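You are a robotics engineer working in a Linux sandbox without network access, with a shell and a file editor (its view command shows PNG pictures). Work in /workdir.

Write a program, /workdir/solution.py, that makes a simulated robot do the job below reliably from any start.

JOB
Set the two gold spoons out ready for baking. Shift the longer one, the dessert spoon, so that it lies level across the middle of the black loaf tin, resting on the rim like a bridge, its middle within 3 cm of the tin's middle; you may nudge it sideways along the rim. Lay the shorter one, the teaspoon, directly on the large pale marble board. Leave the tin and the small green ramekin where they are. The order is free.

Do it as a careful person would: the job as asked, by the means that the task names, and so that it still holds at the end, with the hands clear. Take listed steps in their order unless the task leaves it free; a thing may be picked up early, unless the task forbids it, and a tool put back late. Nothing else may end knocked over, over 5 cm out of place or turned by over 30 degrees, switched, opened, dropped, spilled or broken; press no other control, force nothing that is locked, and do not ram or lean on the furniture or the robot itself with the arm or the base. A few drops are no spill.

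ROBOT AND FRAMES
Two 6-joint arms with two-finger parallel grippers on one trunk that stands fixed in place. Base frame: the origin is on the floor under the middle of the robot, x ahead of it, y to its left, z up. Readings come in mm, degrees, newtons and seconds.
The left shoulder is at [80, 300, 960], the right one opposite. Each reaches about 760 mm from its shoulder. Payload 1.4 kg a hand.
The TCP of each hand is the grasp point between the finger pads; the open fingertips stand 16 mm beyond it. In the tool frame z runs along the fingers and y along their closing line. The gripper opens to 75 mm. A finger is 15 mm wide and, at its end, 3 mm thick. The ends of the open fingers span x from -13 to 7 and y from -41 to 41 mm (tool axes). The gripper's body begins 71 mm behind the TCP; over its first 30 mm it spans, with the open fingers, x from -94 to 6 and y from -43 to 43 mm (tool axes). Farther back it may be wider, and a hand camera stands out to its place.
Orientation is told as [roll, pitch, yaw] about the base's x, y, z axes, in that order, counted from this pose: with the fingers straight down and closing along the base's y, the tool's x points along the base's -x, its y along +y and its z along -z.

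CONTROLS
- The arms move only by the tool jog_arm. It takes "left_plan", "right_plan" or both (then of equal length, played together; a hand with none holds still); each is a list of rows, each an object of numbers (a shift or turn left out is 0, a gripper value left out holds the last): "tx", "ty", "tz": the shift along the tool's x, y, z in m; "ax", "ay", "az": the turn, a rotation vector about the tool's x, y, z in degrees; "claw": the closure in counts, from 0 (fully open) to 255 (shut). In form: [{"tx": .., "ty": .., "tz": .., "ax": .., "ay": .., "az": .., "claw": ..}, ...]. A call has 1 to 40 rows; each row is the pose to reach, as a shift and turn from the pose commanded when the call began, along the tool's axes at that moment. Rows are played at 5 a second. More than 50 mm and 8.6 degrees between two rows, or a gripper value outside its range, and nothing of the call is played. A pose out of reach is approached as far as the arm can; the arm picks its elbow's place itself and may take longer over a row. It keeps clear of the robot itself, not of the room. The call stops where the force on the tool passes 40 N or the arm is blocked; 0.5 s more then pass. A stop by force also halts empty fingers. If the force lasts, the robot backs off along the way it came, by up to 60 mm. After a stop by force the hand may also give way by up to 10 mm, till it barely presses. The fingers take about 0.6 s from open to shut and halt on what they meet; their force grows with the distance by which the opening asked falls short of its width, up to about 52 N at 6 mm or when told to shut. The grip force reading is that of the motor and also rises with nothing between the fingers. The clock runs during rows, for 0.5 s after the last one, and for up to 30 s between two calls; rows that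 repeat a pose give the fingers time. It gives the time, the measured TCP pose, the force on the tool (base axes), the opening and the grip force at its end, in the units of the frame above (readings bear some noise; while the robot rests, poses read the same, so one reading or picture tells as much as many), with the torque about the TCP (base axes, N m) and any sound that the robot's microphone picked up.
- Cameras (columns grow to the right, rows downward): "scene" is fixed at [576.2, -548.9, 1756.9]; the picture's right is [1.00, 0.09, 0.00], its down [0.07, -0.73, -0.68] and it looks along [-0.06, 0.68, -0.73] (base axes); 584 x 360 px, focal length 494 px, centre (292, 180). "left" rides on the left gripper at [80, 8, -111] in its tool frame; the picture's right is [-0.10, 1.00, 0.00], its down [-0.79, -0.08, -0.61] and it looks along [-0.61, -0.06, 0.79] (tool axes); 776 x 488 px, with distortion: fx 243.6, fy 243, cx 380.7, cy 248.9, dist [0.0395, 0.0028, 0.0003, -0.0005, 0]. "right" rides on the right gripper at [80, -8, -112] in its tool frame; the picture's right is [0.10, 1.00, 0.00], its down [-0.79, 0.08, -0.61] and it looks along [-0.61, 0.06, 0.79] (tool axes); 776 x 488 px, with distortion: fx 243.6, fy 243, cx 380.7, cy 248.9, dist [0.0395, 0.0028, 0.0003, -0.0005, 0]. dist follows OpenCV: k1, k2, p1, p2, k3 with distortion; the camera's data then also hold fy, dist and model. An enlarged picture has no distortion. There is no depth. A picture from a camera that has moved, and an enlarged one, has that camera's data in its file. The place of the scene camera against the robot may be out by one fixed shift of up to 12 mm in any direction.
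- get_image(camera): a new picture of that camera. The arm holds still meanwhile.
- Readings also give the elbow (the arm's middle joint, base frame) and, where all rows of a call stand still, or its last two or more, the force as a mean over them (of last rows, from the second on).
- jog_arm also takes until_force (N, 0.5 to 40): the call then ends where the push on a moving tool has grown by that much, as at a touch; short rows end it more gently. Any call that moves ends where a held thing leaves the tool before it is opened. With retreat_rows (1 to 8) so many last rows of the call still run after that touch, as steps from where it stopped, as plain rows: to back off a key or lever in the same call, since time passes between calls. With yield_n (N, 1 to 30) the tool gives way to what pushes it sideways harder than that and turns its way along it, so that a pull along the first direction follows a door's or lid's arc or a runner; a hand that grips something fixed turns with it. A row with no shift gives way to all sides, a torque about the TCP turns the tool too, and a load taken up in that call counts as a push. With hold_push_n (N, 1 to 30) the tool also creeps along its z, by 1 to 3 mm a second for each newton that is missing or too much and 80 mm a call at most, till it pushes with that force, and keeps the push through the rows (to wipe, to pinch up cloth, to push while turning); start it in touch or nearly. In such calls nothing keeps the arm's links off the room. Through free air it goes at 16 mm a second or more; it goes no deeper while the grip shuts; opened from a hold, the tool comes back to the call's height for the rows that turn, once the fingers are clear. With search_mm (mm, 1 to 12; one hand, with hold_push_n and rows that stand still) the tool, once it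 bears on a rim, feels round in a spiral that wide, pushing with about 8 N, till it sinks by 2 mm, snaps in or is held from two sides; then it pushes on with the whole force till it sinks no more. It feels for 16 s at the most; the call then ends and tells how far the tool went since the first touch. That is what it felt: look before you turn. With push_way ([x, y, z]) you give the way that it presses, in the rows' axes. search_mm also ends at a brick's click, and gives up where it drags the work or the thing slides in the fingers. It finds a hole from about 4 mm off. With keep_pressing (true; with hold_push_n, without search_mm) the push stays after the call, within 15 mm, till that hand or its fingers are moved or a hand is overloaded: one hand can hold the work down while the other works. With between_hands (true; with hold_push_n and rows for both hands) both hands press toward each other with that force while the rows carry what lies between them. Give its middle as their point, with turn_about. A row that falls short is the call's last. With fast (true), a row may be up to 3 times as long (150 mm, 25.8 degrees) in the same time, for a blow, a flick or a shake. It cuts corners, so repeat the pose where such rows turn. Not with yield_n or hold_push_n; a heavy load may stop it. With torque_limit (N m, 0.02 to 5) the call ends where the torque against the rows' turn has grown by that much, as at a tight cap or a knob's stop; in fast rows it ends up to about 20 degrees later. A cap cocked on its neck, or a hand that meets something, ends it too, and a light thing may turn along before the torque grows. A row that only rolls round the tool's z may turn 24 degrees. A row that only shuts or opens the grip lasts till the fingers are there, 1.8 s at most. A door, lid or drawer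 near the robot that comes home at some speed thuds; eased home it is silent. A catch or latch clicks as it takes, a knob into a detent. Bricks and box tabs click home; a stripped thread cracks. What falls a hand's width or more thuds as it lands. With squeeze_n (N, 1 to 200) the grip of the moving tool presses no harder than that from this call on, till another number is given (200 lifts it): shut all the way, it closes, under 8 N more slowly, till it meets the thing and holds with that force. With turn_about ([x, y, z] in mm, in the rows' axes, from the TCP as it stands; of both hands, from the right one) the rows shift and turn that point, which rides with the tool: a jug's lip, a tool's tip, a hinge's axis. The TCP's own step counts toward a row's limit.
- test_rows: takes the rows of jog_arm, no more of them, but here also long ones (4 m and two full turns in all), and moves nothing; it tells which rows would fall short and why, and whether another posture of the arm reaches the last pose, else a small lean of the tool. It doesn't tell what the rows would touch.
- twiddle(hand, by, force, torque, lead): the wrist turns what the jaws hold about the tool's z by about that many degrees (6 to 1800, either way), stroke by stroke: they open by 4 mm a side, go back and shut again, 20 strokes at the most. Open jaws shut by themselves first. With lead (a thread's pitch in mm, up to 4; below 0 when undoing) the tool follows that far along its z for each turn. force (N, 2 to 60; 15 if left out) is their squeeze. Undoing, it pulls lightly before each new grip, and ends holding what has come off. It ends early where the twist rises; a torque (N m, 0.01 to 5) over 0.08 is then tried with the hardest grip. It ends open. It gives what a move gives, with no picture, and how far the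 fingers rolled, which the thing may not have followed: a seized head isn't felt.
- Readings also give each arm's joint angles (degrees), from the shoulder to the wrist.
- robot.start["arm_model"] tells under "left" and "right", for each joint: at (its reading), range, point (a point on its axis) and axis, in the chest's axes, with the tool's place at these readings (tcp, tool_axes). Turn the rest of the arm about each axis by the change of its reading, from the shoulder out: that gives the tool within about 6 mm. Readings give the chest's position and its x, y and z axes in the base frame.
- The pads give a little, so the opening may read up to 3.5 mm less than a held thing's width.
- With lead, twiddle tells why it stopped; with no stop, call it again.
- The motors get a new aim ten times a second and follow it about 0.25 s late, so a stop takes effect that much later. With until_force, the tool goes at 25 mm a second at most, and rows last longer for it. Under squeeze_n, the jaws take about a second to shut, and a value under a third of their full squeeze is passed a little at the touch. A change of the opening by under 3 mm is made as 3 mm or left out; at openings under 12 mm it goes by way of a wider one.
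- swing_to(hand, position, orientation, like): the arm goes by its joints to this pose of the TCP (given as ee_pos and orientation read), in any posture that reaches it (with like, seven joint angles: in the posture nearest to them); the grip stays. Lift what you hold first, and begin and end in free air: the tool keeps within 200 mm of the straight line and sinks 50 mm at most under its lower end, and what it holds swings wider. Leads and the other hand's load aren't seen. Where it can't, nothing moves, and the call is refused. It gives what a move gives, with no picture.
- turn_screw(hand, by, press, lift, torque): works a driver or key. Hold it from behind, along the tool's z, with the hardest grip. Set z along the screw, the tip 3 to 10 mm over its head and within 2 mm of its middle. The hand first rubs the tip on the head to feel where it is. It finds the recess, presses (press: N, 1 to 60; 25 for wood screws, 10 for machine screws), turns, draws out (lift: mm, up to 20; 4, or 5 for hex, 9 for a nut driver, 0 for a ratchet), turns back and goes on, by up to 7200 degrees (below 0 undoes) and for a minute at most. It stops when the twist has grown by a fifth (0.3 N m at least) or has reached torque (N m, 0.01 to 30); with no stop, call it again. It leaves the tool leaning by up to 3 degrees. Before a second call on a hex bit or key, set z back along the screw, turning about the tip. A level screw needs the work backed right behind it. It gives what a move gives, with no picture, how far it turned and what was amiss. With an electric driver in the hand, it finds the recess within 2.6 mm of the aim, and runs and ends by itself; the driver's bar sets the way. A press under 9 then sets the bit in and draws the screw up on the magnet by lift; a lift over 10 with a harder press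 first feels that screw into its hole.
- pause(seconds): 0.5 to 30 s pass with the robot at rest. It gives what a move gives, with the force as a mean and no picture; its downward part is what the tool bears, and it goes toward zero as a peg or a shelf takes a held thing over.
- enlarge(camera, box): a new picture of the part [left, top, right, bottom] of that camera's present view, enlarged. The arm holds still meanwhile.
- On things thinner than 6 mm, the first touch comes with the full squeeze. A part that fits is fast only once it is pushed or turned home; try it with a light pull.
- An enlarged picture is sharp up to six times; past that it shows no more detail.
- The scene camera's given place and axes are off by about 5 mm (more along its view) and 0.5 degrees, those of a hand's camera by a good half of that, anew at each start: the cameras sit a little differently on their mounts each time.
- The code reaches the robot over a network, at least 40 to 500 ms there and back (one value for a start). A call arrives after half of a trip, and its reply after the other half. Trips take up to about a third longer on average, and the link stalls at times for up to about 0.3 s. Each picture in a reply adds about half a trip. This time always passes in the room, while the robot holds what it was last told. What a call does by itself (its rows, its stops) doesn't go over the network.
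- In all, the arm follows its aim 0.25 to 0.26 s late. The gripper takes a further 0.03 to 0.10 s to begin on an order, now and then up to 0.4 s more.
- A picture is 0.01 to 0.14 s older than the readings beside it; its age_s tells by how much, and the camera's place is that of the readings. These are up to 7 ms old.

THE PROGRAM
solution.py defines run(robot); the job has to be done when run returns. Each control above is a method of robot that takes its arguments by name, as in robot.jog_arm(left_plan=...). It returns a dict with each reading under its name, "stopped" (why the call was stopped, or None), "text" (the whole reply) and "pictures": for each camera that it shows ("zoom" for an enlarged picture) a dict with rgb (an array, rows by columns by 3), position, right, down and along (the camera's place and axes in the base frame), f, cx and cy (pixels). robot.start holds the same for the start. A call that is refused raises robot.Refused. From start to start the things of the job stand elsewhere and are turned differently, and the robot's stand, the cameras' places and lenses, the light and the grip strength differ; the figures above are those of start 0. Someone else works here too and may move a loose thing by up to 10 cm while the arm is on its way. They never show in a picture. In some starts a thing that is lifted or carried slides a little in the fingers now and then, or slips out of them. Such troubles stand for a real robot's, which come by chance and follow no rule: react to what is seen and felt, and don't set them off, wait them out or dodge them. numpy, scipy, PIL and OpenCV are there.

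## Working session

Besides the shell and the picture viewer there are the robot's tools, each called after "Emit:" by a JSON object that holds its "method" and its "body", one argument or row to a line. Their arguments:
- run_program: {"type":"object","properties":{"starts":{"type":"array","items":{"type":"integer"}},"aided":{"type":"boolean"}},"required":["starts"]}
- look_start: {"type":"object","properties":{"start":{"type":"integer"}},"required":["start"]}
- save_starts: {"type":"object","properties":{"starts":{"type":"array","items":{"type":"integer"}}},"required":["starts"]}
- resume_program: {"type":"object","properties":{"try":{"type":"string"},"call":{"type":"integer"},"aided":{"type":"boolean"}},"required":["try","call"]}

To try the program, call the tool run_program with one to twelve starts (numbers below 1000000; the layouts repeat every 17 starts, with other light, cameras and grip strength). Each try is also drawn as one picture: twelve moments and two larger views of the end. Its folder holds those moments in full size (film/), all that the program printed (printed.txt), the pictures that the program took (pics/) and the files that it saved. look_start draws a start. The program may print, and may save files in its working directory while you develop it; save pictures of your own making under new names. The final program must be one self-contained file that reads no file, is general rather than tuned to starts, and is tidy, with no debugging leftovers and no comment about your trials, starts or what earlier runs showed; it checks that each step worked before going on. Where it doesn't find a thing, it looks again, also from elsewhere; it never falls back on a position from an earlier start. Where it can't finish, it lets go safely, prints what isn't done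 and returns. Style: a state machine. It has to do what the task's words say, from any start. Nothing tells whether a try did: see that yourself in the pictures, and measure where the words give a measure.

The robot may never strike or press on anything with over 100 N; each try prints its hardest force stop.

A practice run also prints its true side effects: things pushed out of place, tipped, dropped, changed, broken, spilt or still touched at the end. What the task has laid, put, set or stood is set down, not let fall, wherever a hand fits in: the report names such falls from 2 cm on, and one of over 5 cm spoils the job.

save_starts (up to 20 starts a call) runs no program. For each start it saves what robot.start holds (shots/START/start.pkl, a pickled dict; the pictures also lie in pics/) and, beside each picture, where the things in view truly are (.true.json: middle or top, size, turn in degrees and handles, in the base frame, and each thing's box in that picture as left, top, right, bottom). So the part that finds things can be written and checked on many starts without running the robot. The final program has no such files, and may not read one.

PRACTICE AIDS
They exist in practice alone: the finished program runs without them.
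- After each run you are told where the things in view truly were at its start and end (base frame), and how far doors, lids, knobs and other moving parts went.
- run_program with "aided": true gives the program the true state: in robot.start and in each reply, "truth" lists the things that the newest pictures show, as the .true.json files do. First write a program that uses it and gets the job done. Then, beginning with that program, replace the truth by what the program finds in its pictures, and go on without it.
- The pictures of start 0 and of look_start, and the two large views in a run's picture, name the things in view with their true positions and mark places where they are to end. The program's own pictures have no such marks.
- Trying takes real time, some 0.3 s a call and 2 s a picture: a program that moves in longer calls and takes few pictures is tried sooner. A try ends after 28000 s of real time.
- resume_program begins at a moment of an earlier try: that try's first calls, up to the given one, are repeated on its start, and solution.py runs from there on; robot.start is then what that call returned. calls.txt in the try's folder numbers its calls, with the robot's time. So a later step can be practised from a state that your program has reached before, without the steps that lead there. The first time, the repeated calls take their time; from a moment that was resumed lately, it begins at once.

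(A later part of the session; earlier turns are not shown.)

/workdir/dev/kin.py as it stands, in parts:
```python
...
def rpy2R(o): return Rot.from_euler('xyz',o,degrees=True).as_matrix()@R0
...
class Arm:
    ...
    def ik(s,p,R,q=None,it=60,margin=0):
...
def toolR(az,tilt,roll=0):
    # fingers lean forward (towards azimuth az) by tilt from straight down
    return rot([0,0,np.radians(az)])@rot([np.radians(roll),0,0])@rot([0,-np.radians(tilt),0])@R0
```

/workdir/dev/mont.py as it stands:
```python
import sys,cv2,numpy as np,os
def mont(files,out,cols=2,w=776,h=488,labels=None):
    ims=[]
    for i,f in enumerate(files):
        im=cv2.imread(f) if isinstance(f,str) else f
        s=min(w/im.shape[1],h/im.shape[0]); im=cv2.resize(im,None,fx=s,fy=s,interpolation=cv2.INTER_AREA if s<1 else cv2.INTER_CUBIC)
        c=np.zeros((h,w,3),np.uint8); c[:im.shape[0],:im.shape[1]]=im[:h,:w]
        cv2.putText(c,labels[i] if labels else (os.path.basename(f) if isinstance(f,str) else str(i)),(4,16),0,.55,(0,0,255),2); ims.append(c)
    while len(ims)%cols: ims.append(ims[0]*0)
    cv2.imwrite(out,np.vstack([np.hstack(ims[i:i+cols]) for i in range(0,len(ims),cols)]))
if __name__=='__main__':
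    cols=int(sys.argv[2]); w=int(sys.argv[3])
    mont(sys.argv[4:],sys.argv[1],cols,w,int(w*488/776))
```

View /tmp/a.png

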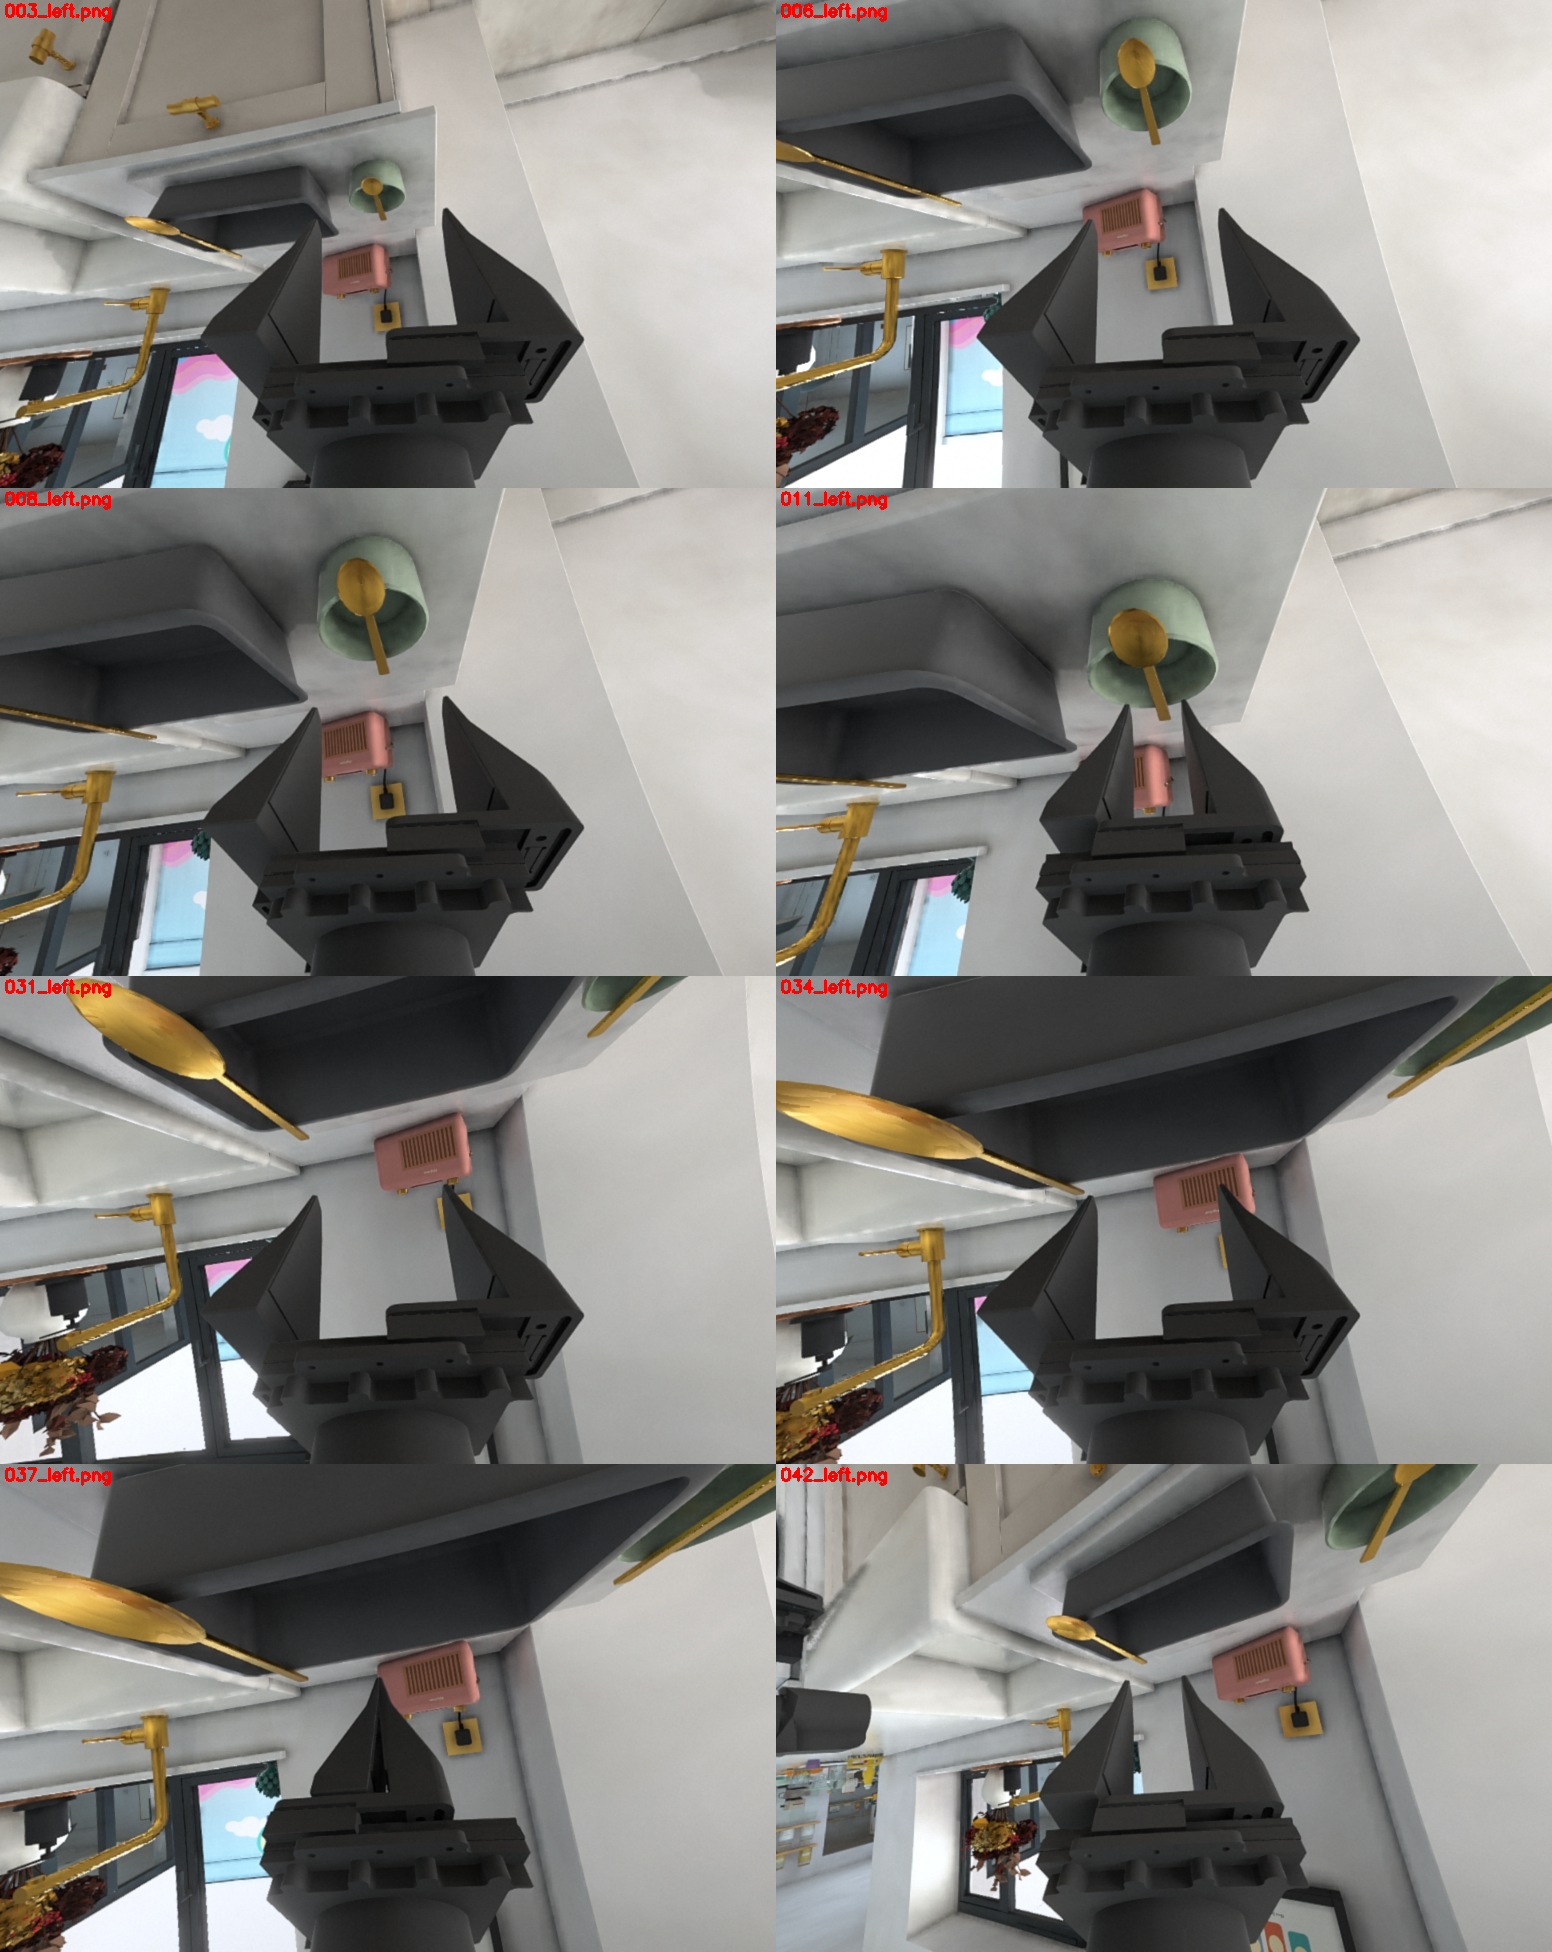

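View /tmp/b.png

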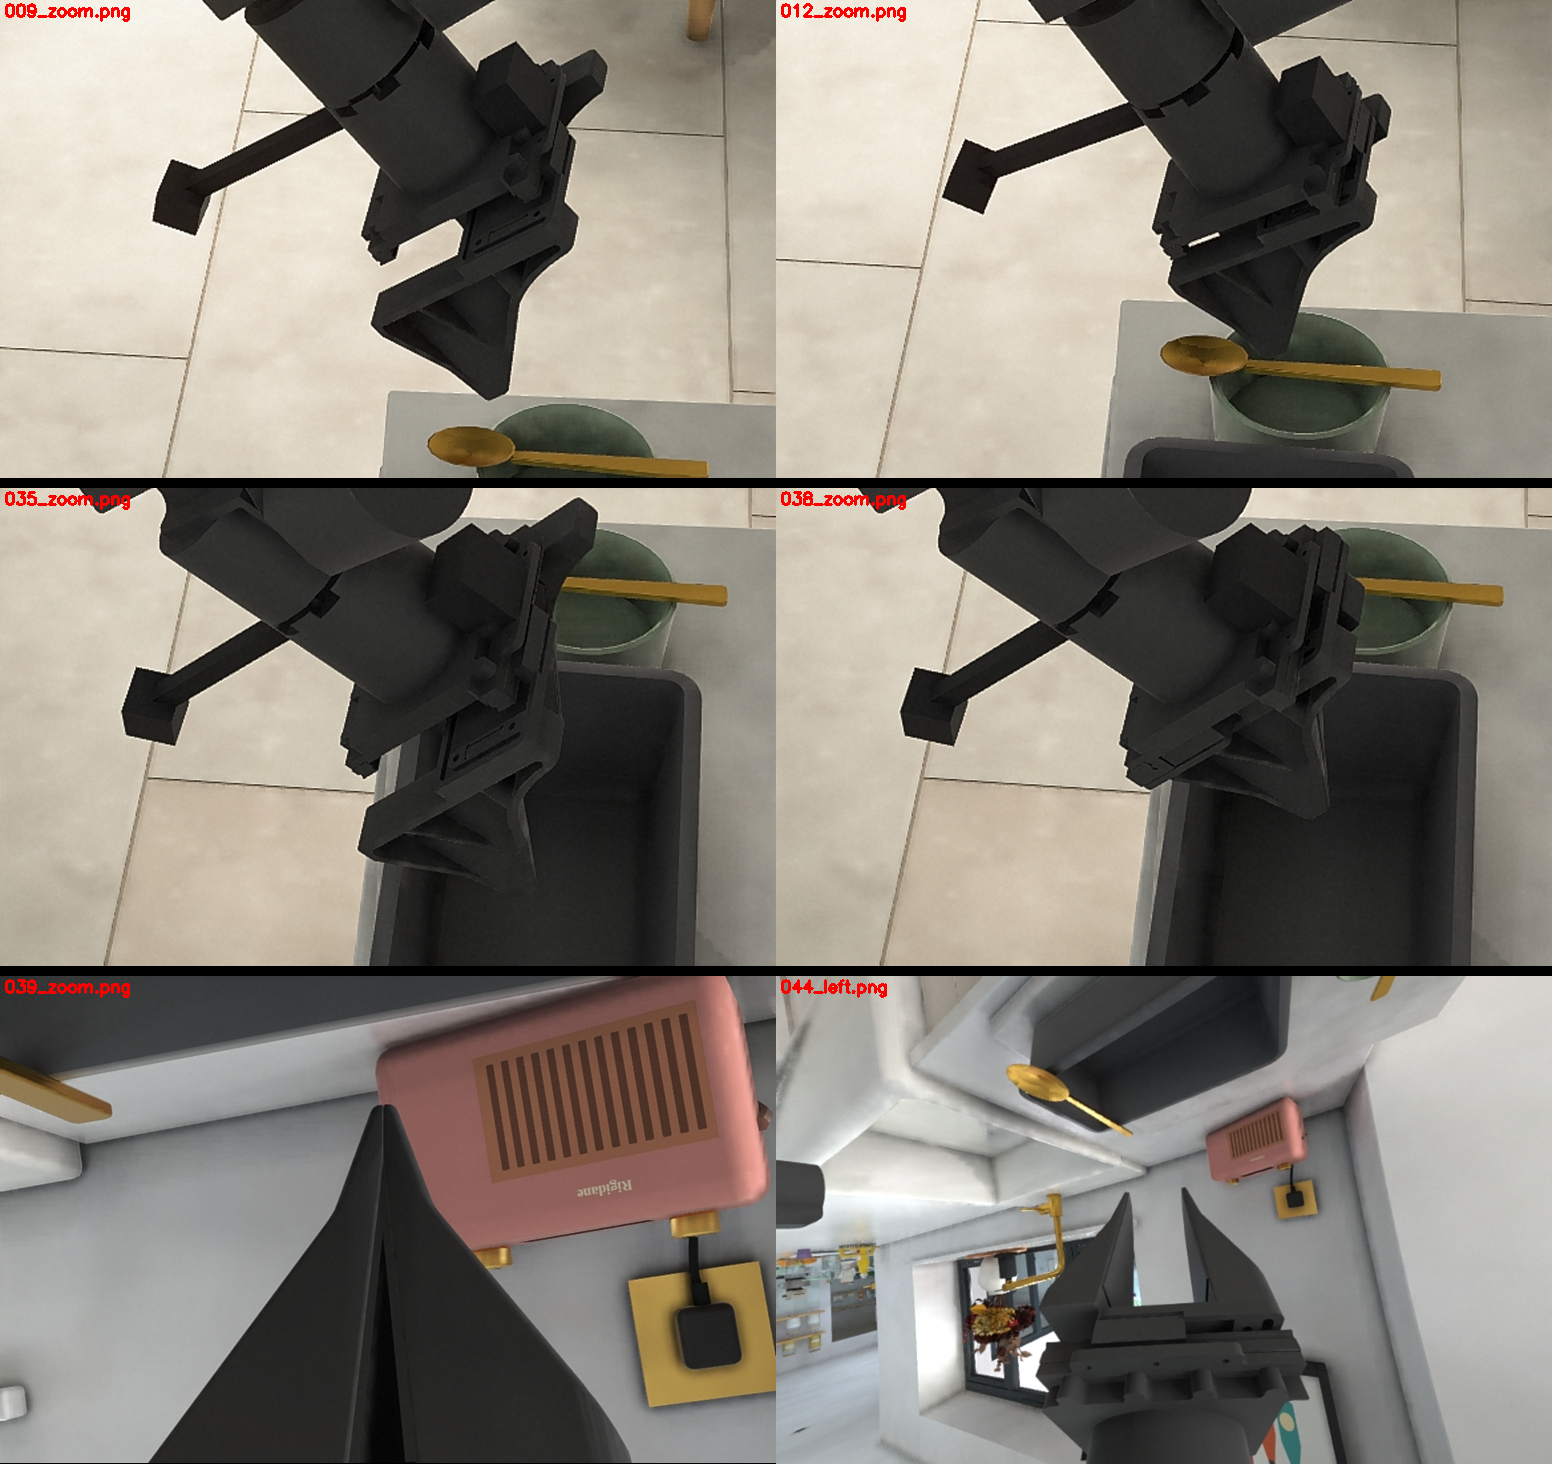

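```bash
cd /workdir/dev; cat > rect.py <<'EOF'
import json,cv2,numpy as np
def load(f):
    c=json.load(open(f[:-4]+'.json')); c={k:(np.array(v) if isinstance(v,list) else v) for k,v in c.items()}
    c['rgb']=cv2.imread(f)[...,::-1].copy(); return c
def proj(c,P):
    d=np.asarray(P,float)-c['position']; z=d@c['along']; x=d@c['right']/z; y=d@c['down']/z
    if 'dist' in c:
        k1,k2,p1,p2,k3=c['dist']; r=x*x+y*y; s=1+k1*r+k2*r*r+k3*r**3
        x,y=x*s+2*p1*x*y+p2*(r+2*x*x),y*s+p1*(r+2*y*y)+2*p2*x*y
    return np.stack([c['cx']+c['f']*x,c['cy']+c.get('fy',c['f'])*y],-1)
def rect(c,ctr,yaw,w,h,s):
    a=np.radians(yaw); u=np.array([np.cos(a),np.sin(a),0]); v=np.array([np.sin(a),-np.cos(a),0])
    X,Y=np.meshgrid((np.arange(w*s)-w*s/2)/s,(np.arange(h*s)-h*s/2)/s)
    uv=proj(c,np.array(ctr)+X[...,None]*u+Y[...,None]*v).astype('f4')
    im=cv2.remap(c['rgb'],uv[...,0],uv[...,1],cv2.INTER_CUBIC)[...,::-1].copy()
    im=(255*(im/255.)**.7).astype('u1')
    for x in range(-w//2//10*10,w//2,10):
        for y in range(-h//2//10*10,h//2,10):
            cv2.circle(im,(int((x+w/2)*s),int((y+h/2)*s)),1,(0,0,255) if x and y else (255,255,0),-1)
    return im
if __name__=='__main__':
    a=load('../runs/002_start0/pics/001_zoom.png'); b=load('../runs/002_start0/pics/002_zoom.png')
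    cv2.imwrite('/tmp/a.png',np.vstack([rect(a,[579,-22,1000],-1,220,110,7),rect(b,[595,263,972],-1,220,120,7)]))
EOF
python3 rect.py
```

```text
(no output)
```

View /tmp/a.png

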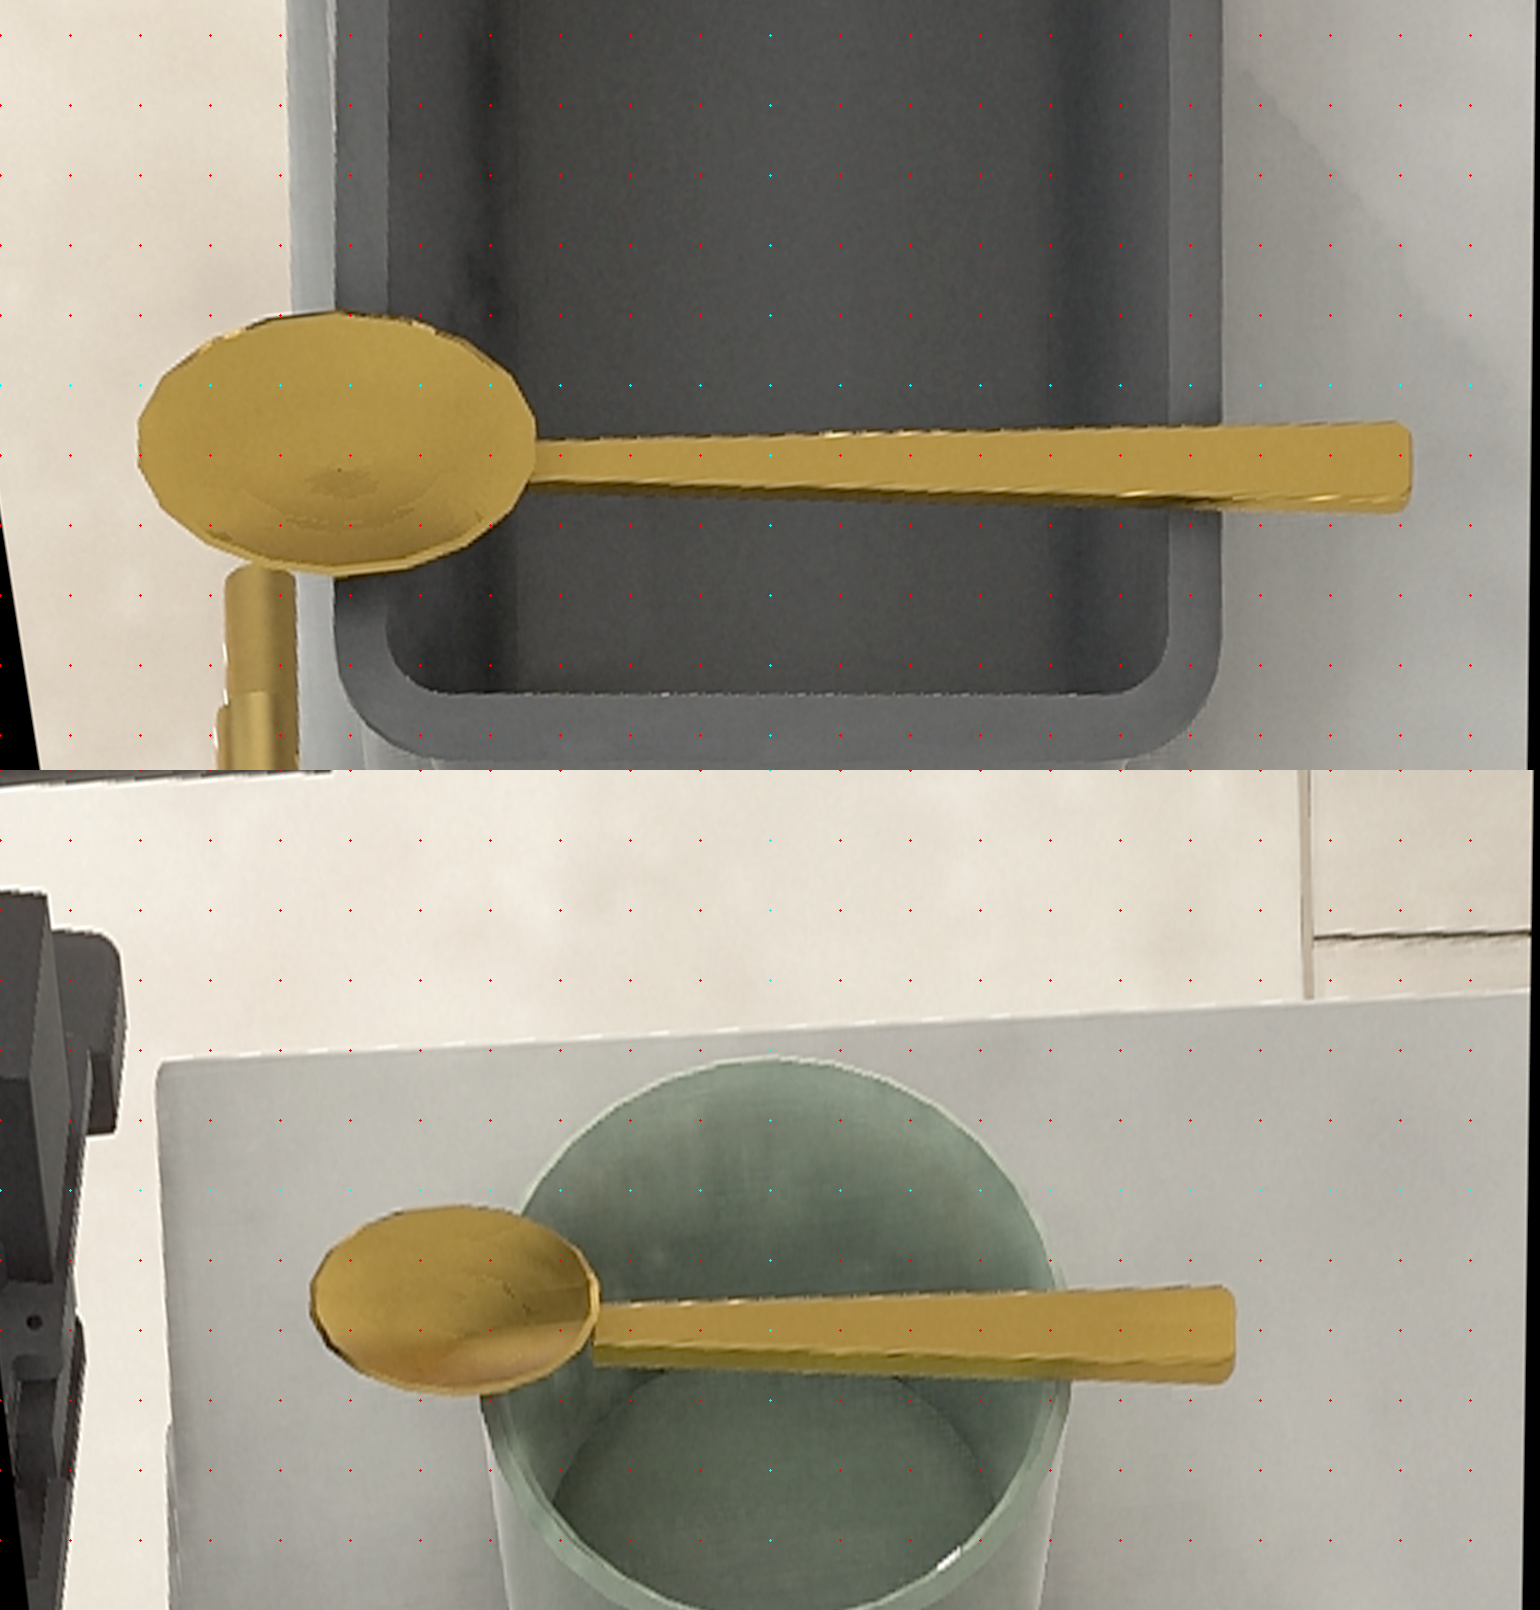

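```bash
cd /workdir/dev; cat > col.py <<'EOF'
import pickle,cv2,numpy as np,glob
from rect import load
from mont import mont
def chan(rgb):
    L=np.log(cv2.GaussianBlur(rgb.astype('f4'),(0,0),.7)+12)
    a=L[...,0]-L[...,1]; b=L[...,2]-L[...,1]; m=rgb[...,1]>np.percentile(rgb[...,1],45)
    a=a-np.median(a[m]); b=b-np.median(b[m])
    gold=np.minimum(-b,-b+2*a)-np.maximum(a-.3,0)
    green=np.minimum(-a,-b+.03)
    return gold,green,L[...,1]
def vis(rgb):
    g,gr,l=chan(rgb)
    return np.dstack([np.clip((4.6-l)*150,0,255),np.clip(gr*2000,0,255),np.clip(g*400,0,255)]).astype('u1')
if __name__=='__main__':
    ims=[vis(pickle.load(open(f'../shots/{s}/start.pkl','rb'))['pictures']['scene']['rgb']) for s in (0,3,4,8,9,10,12,13,16)]
    ims+=[vis(load(f'../runs/003_start0/pics/{n}.png')['rgb']) for n in('011_left','031_left','012_zoom')]
    mont(ims,'/tmp/a.png',3,584,360)
    ims=[]
    for s in range(17):
        for h in('left','right'):
            p=pickle.load(open(f'../shots/{s}/start.pkl','rb'))['pictures'][h]
            if h=='left':print(s,p['rgb'].shape,p['f'],p['fy'],p['cx'],p['cy'],p['dist'])
            if s<6: ims.append(p['rgb'][170:400,180:600,::-1].copy())
    mont(ims,'/tmp/b.png',4,420,230)
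EOF
python3 col.py
```

```text
0 (488, 776, 3) 243.6 243.0 380.7 248.9 [ 0.0395  0.0028  0.0003 -0.0005  0.    ]
1 (488, 776, 3) 243.6 243.0 380.7 248.9 [ 0.0395  0.0028  0.0003 -0.0005  0.    ]
2 (488, 776, 3) 243.6 243.0 380.7 248.9 [ 0.0395  0.0028  0.0003 -0.0005  0.    ]
3 (488, 776, 3) 243.6 243.0 380.7 248.9 [ 0.0395  0.0028  0.0003 -0.0005  0.    ]
4 (488, 776, 3) 243.6 243.0 380.7 248.9 [ 0.0395  0.0028  0.0003 -0.0005  0.    ]
5 (488, 776, 3) 243.6 243.0 380.7 248.9 [ 0.0395  0.0028  0.0003 -0.0005  0.    ]
6 (488, 776, 3) 243.6 243.0 380.7 248.9 [ 0.0395  0.0028  0.0003 -0.0005  0.    ]
7 (488, 776, 3) 243.6 243.0 380.7 248.9 [ 0.0395  0.0028  0.0003 -0.0005  0.    ]
8 (488, 776, 3) 243.6 243.0 380.7 248.9 [ 0.0395  0.0028  0.0003 -0.0005  0.    ]
9 (488, 776, 3) 243.6 243.0 380.7 248.9 [ 0.0395  0.0028  0.0003 -0.0005  0.    ]
10 (488, 776, 3) 243.6 243.0 380.7 248.9 [ 0.0395  0.0028  0.0003 -0.0005  0.    ]
11 (488, 776, 3) 243.6 243.0 380.7 248.9 [ 0.0395  0.0028  0.0003 -0.0005  0.    ]
12 (488, 776, 3) 243.6 243.0 380.7 248.9 [ 0.0395  0.0028  0.0003 -0.0005  0.    ]
13 (488, 776, 3) 243.6 243.0 380.7 248.9 [ 0.0395  0.0028  0.0003 -0.0005  0.    ]
14 (488, 776, 3) 243.6 243.0 380.7 248.9 [ 0.0395  0.0028  0.0003 -0.0005  0.    ]
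15 (488, 776, 3) 243.6 243.0 380.7 248.9 [ 0.0395  0.0028  0.0003 -0.0005  0.    ]
16 (488, 776, 3) 243.6 243.0 380.7 248.9 [ 0.0395  0.0028  0.0003 -0.0005  0.    ]
```

View /tmp/a.png

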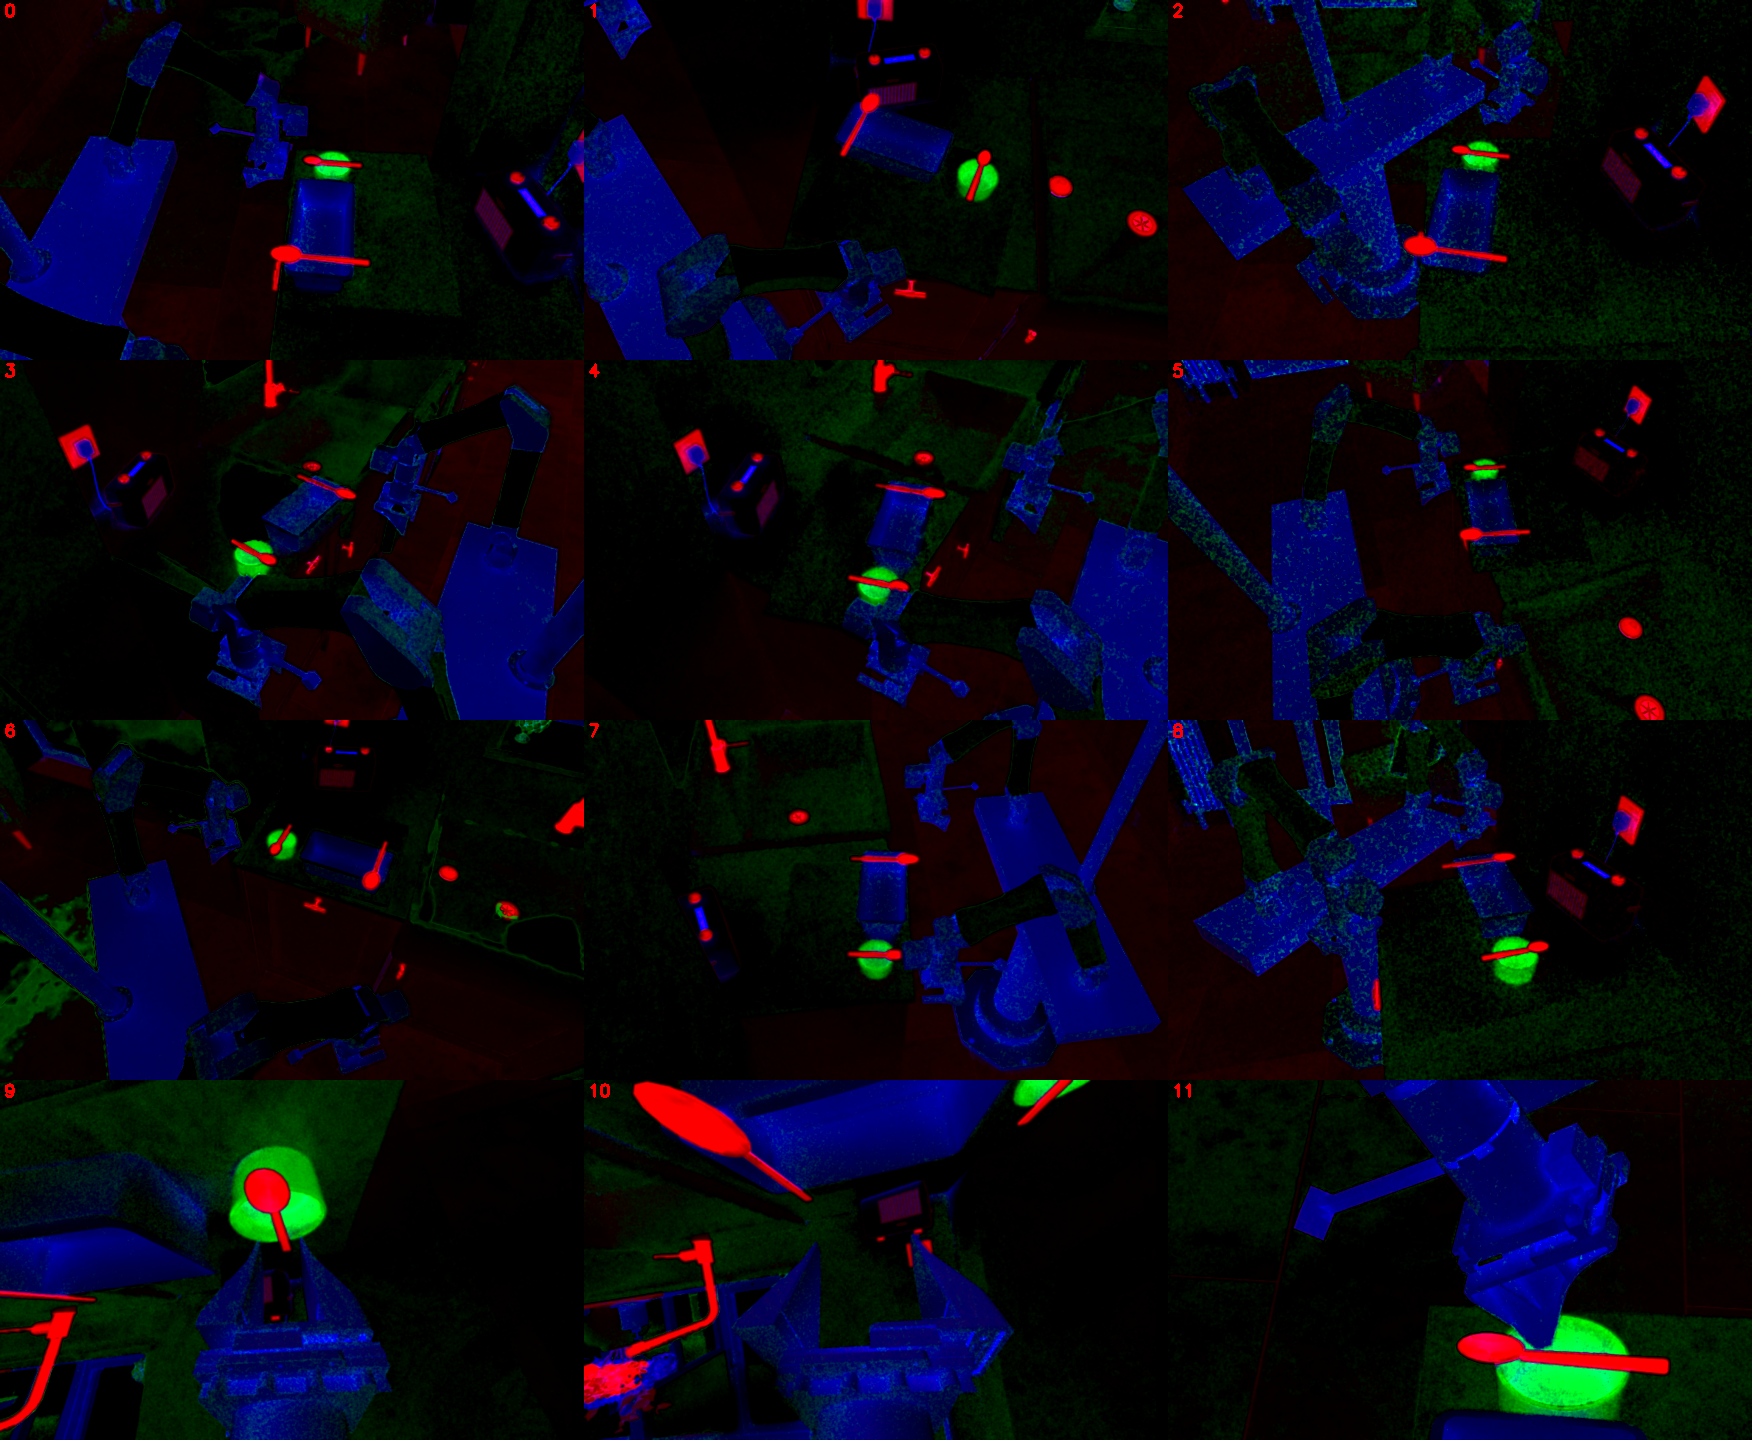

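View /tmp/b.png

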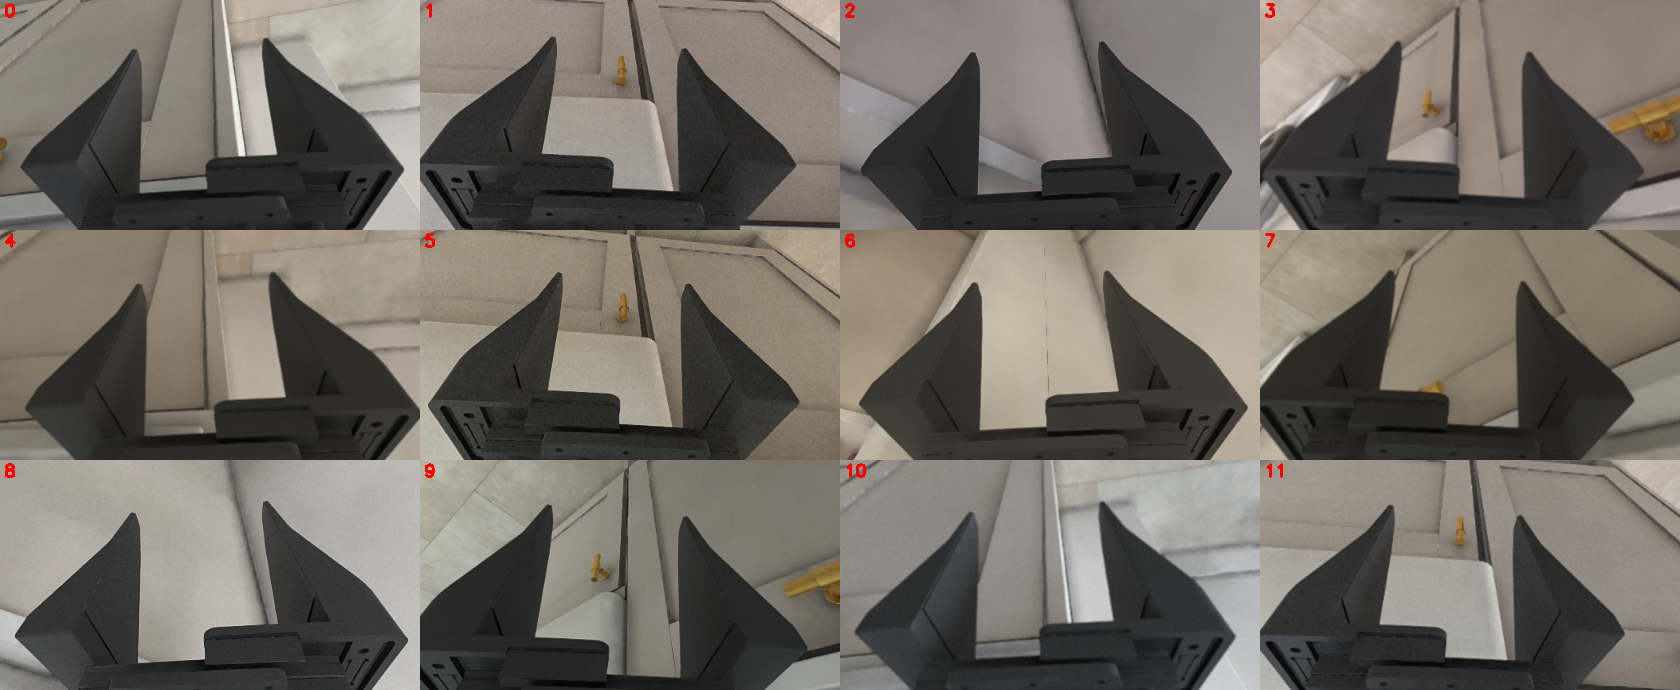

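```bash
cd /workdir/dev; cat > t.py <<'EOF'
import pickle
from kin import *
np.set_printoptions(precision=0,suppress=True)
d=pickle.load(open('../shots/0/start.pkl','rb')); a=Arm(d,'left'); C=d['pictures']['scene']['position']
for p in ([400,150,1250],[350,100,1300],[400,50,1300]):
  p=np.array(p,float); v=(p-C)/np.linalg.norm(p-C)
  for name in('y','-x','x'):
    for ang in range(0,360,15):
        e1=np.cross(v,[0,0,1]);e1/=np.linalg.norm(e1);e2=np.cross(v,e1)
        z=np.cos(np.radians(ang))*e1+np.sin(np.radians(ang))*e2
        if name=='y': R=np.c_[np.cross(v,z),v,z]
        else:
            x=v if name=='x' else -v
            R=np.c_[x,np.cross(z,x),z]
        q,e=a.ik(p,R,margin=.05)
        if e<1: print(p,name,ang,np.degrees(q))
EOF
python3 t.py
```

```text
[ 400.  150. 1250.] y 0 [ 44. -21. 106.   5. 148.  35.]
[ 400.  150. 1250.] y 15 [ 37. -17.  90.  33. 131.  47.]
[ 400.  150. 1250.] y 30 [ 29. -10.  74.  52. 112.  50.]
[ 400.  150. 1250.] y 45 [21.  1. 53. 71. 94. 48.]
[ 400.  150. 1250.] y 345 [ 48. -16. 121. -48. 157.   5.]
[ 400.  150. 1250.] -x 345 [ 45. -17. 134. -57. 155.  99.]
[ 400.  150. 1250.] x 0 [ 50. -10. 101.  -1. 154. -55.]
[ 400.  150. 1250.] x 15 [ 47.  -9.  86.  33. 141. -39.]
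[ 400.  150. 1250.] x 30 [ 41.  -4.  70.  54. 123. -34.]
[ 400.  150. 1250.] x 45 [ 34.   5.  49.  73. 105. -34.]
[ 400.  150. 1250.] x 345 [ 51.  -2. 113. -59. 160. -91.]
[ 350.  100. 1300.] y 0 [ 62. -12.  88.  14. 171.  34.]
[ 350.  100. 1300.] y 15 [ 57.  -3.  59.  63. 155.  62.]
[ 350.  100. 1300.] y 30 [ 49.   8.  34.  84. 135.  64.]
[ 350.  100. 1300.] x 0 [ 63.  -0.  81.  10. 173. -56.]
[ 350.  100. 1300.] x 15 [ 62.  11.  46.  70. 159. -21.]
[ 400.   50. 1300.] y 0 [ 58.   0.  77.  13. 164.  36.]
[ 400.   50. 1300.] y 15 [ 53.   8.  51.  54. 148.  57.]
[ 400.   50. 1300.] y 345 [ 60.  10.  91. -79. 167. -30.]
[ 400.   50. 1300.] -x 345 [ 57.   7. 107. -84. 166.  68.]
[ 400.   50. 1300.] x 0 [ 60.  13.  65.  12. 167. -54.]
[ 400.   50. 1300.] x 15 [ 58.  26.  26.  65. 153. -28.]
```

```bash
cd /workdir; cat > dev/explore_head.py <<'EOF'
import pickle,os
LOG=[]
def keep(tag,r):
    LOG.append((tag,{k:v for k,v in r.items()}))
    return r
def proj(c,P):
    d=np.array(P,float)-c['position']; z=d@c['along']
    return np.array([c['cx']+c['f']*(d@c['right'])/z,c['cy']+c['f']*(d@c['down'])/z])
np.set_printoptions(precision=1,suppress=True,linewidth=200)
class H:
    def __init__(s,robot,side):
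        s.r=robot;s.side=side;st=robot.start;s.arm=Arm(st,side);s.p=np.array(st[side+'_ee_pos']);s.R=rpy2R(st[side+'_orientation'])
    def go(s,p,R,step=30,hold=0,opt={},**kw):
        p=np.array(p,float)
        q,e=s.arm.ik(p,R)
        d=s.R.T@(p-s.p); w=np.degrees(Rot.from_matrix(s.R.T@R).as_rotvec())
        n=int(max(1,np.ceil(np.linalg.norm(d)/step),np.ceil(np.linalg.norm(w)/6)))
        rows=[dict(zip(('tx','ty','tz','ax','ay','az'),map(float,np.r_[d/1000,w]*min(1,i/n))),**kw) for i in range(1,n+1+hold)]
        r=keep('jog',s.r.jog_arm(**{s.side+'_plan':rows},**opt)); s.p,s.R=p,R
        Rm=rpy2R(r[s.side+'_orientation'])
        print(r['t'],'ik',round(e,1),'err',np.array(r[s.side+'_ee_pos'])-p,np.degrees(Rot.from_matrix(Rm@R.T).as_rotvec()),'F',r[s.side+'_force'],r['stopped'],r[s.side+'_grip_width'])
        if 'reach' in r['text']: print(r['text'])
        return r
    def look(s): return keep('img',s.r.get_image(camera=s.side))
def zoom(robot,P,w,h):
    sc=robot.start['pictures']['scene']
    u,v=proj(sc,P); u=np.clip(u,w/2,584-w/2);v=np.clip(v,h/2,360-h/2)
    return keep('zoom',robot.enlarge(camera='scene',box=[int(u-w/2),int(v-h/2),int(u+w/2),int(v+h/2)]))
EOF
cat dev/kin.py dev/explore_head.py > solution.py; cat >> solution.py <<'EOF'
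def run(robot):
    h=H(robot,'left'); C=robot.start['pictures']['scene']['position']
    h.go([360,298,1000],toolR(0,5)); h.go([380,260,1120],toolR(0,35)); h.go([400,100,1180],toolR(-20,60))
    p=np.array([440,60,1180.]); v=(p-C)/np.linalg.norm(p-C)
    e1=np.cross(v,[0,0,1]);e1/=np.linalg.norm(e1);e2=np.cross(v,e1);ang=35
    z=np.cos(np.radians(ang))*e1+np.sin(np.radians(ang))*e2
    Ry=np.c_[np.cross(v,z),v,z]; Rx=np.c_[v,np.cross(z,v),z]
    h.go(p,Ry); zoom(robot,p+Ry@[-20,0,-110],330,230); zoom(robot,p+Ry@[-15,0,-30],130,90)
    h.go(p,Ry,claw=255,hold=3); zoom(robot,p+Ry@[-15,0,-30],130,90)
    h.go(p,Rx,claw=255); zoom(robot,p+Rx@[-20,0,-110],330,230); zoom(robot,p+Rx@[-15,0,-30],130,90)
    h.go(p,Rx,claw=0,hold=3); zoom(robot,p+Rx@[-15,0,-30],150,100)
    pickle.dump(LOG,open('log.pkl','wb'))
EOF
```

```text
(no output)
```

Emit:
{"method": "run_program", "body": {
  "starts": [0],
  "aided": true
}}

```text
start 0: the program ran to its end; ended at 18 s after 13 calls; force stops 0; side effects: none; picture: runs/004_start0/film.png
truly, at the start (base frame, mm): dessert spoon middle [579.0, -22.0, 999.0], turned 89.0 degrees; loaf tin middle [580.0, 63.0, 961.0], turned 89.0 degrees; teaspoon middle [595.0, 263.0, 972.0], turned 89.0 degrees; marble pastry board middle [672.0, 141.0, 918.0], turned 2.0 degrees; ramekin middle [595.0, 263.0, 947.0], turned -1.0 degrees
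truly, at the end (base frame, mm): dessert spoon middle [579.0, -22.0, 999.0], turned 89.0 degrees; loaf tin middle [580.0, 63.0, 961.0], turned 89.0 degrees; teaspoon middle [595.0, 263.0, 972.0], turned 89.0 degrees; marble pastry board middle [672.0, 141.0, 918.0], turned 2.0 degrees; ramekin middle [595.0, 263.0, 947.0], turned -1.0 degrees
1.7 ik 0.0 err [-1.2 -0.2 -5.6] [-0.2  0.7 -0.1] F [2.9, -0.5, -0.2] None 75.0
3.4 ik 0.0 err [-2.1 -0.4 -5.2] [ 0.   1.1 -0.3] F [2.2, 0.7, 0.7] None 75.0
5.4 ik 0.0 err [-2.3  2.2  1.4] [-0.3 -0.  -0. ] F [-1.3, 2.3, -1.5] None 75.0
7.9 ik 0.0 err [-2.3  1.9  2.9] [-0.1 -0.3 -0.3] F [1.8, -0.2, 3.6] None 75.0
10.7 ik 0.0 err [-1.1  1.1  0.5] [ 0.  -0.  -0.1] F [-0.9, 1.5, -0.7] None 0.0
14.9 ik 0.0 err [-1.1  0.9  1.8] [-0.4 -0.1  0.1] F [1.4, -0.5, 2.1] None 0.0
17.6 ik 0.0 err [-1.1  0.8  1.6] [-0.4 -0.   0. ] F [-0.1, 0.9, 0.4] None 75.0
```

```bash
cd /workdir/dev; cat > g.py <<'EOF'
import pickle,cv2
from kin import *
from rect import proj
L=[r for t,r in pickle.load(open('../runs/004_start0/log.pkl','rb')) ]
out=[];last=None;k=0
for r in L:
    if 'left_ee_pos' in r: last=r
    if 'zoom' in r['pictures']:
        c=r['pictures']['zoom'];p=np.array(last['left_ee_pos']);R=rpy2R(last['left_orientation'])
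        big=k in(0,3); s=2.2 if big else 4.4; zr=(-280,60) if big else(-130,40); w=(-140,140) if big else ((-100,40) if k<3 else (-70,70))
        Z,W=np.meshgrid(np.arange(*zr,1/s),np.arange(*w,1/s))
        uv=proj(c,p+Z[...,None]*R[:,2]+W[...,None]*R[:,0 if k<3 else 1]).astype('f4')
        im=cv2.remap(c['rgb'],uv[...,0],uv[...,1],cv2.INTER_CUBIC)[...,::-1]; im=(255*(im/255.)**.5).astype('u1').copy()
        st=20 if big else 10
        for z in range(-300,100,st):
            for x in range(-200,200,st): cv2.circle(im,(int((z-zr[0])*s),int((x-w[0])*s)),1,(0,0,255) if z and x else (255,255,0),-1)
        out.append(im[:615,:745]);k+=1
cv2.imwrite('/tmp/a.png',np.vstack([np.hstack([out[i],out[i+3]]) for i in range(3)]))
EOF
python3 g.py
```

```text
(no output)
```

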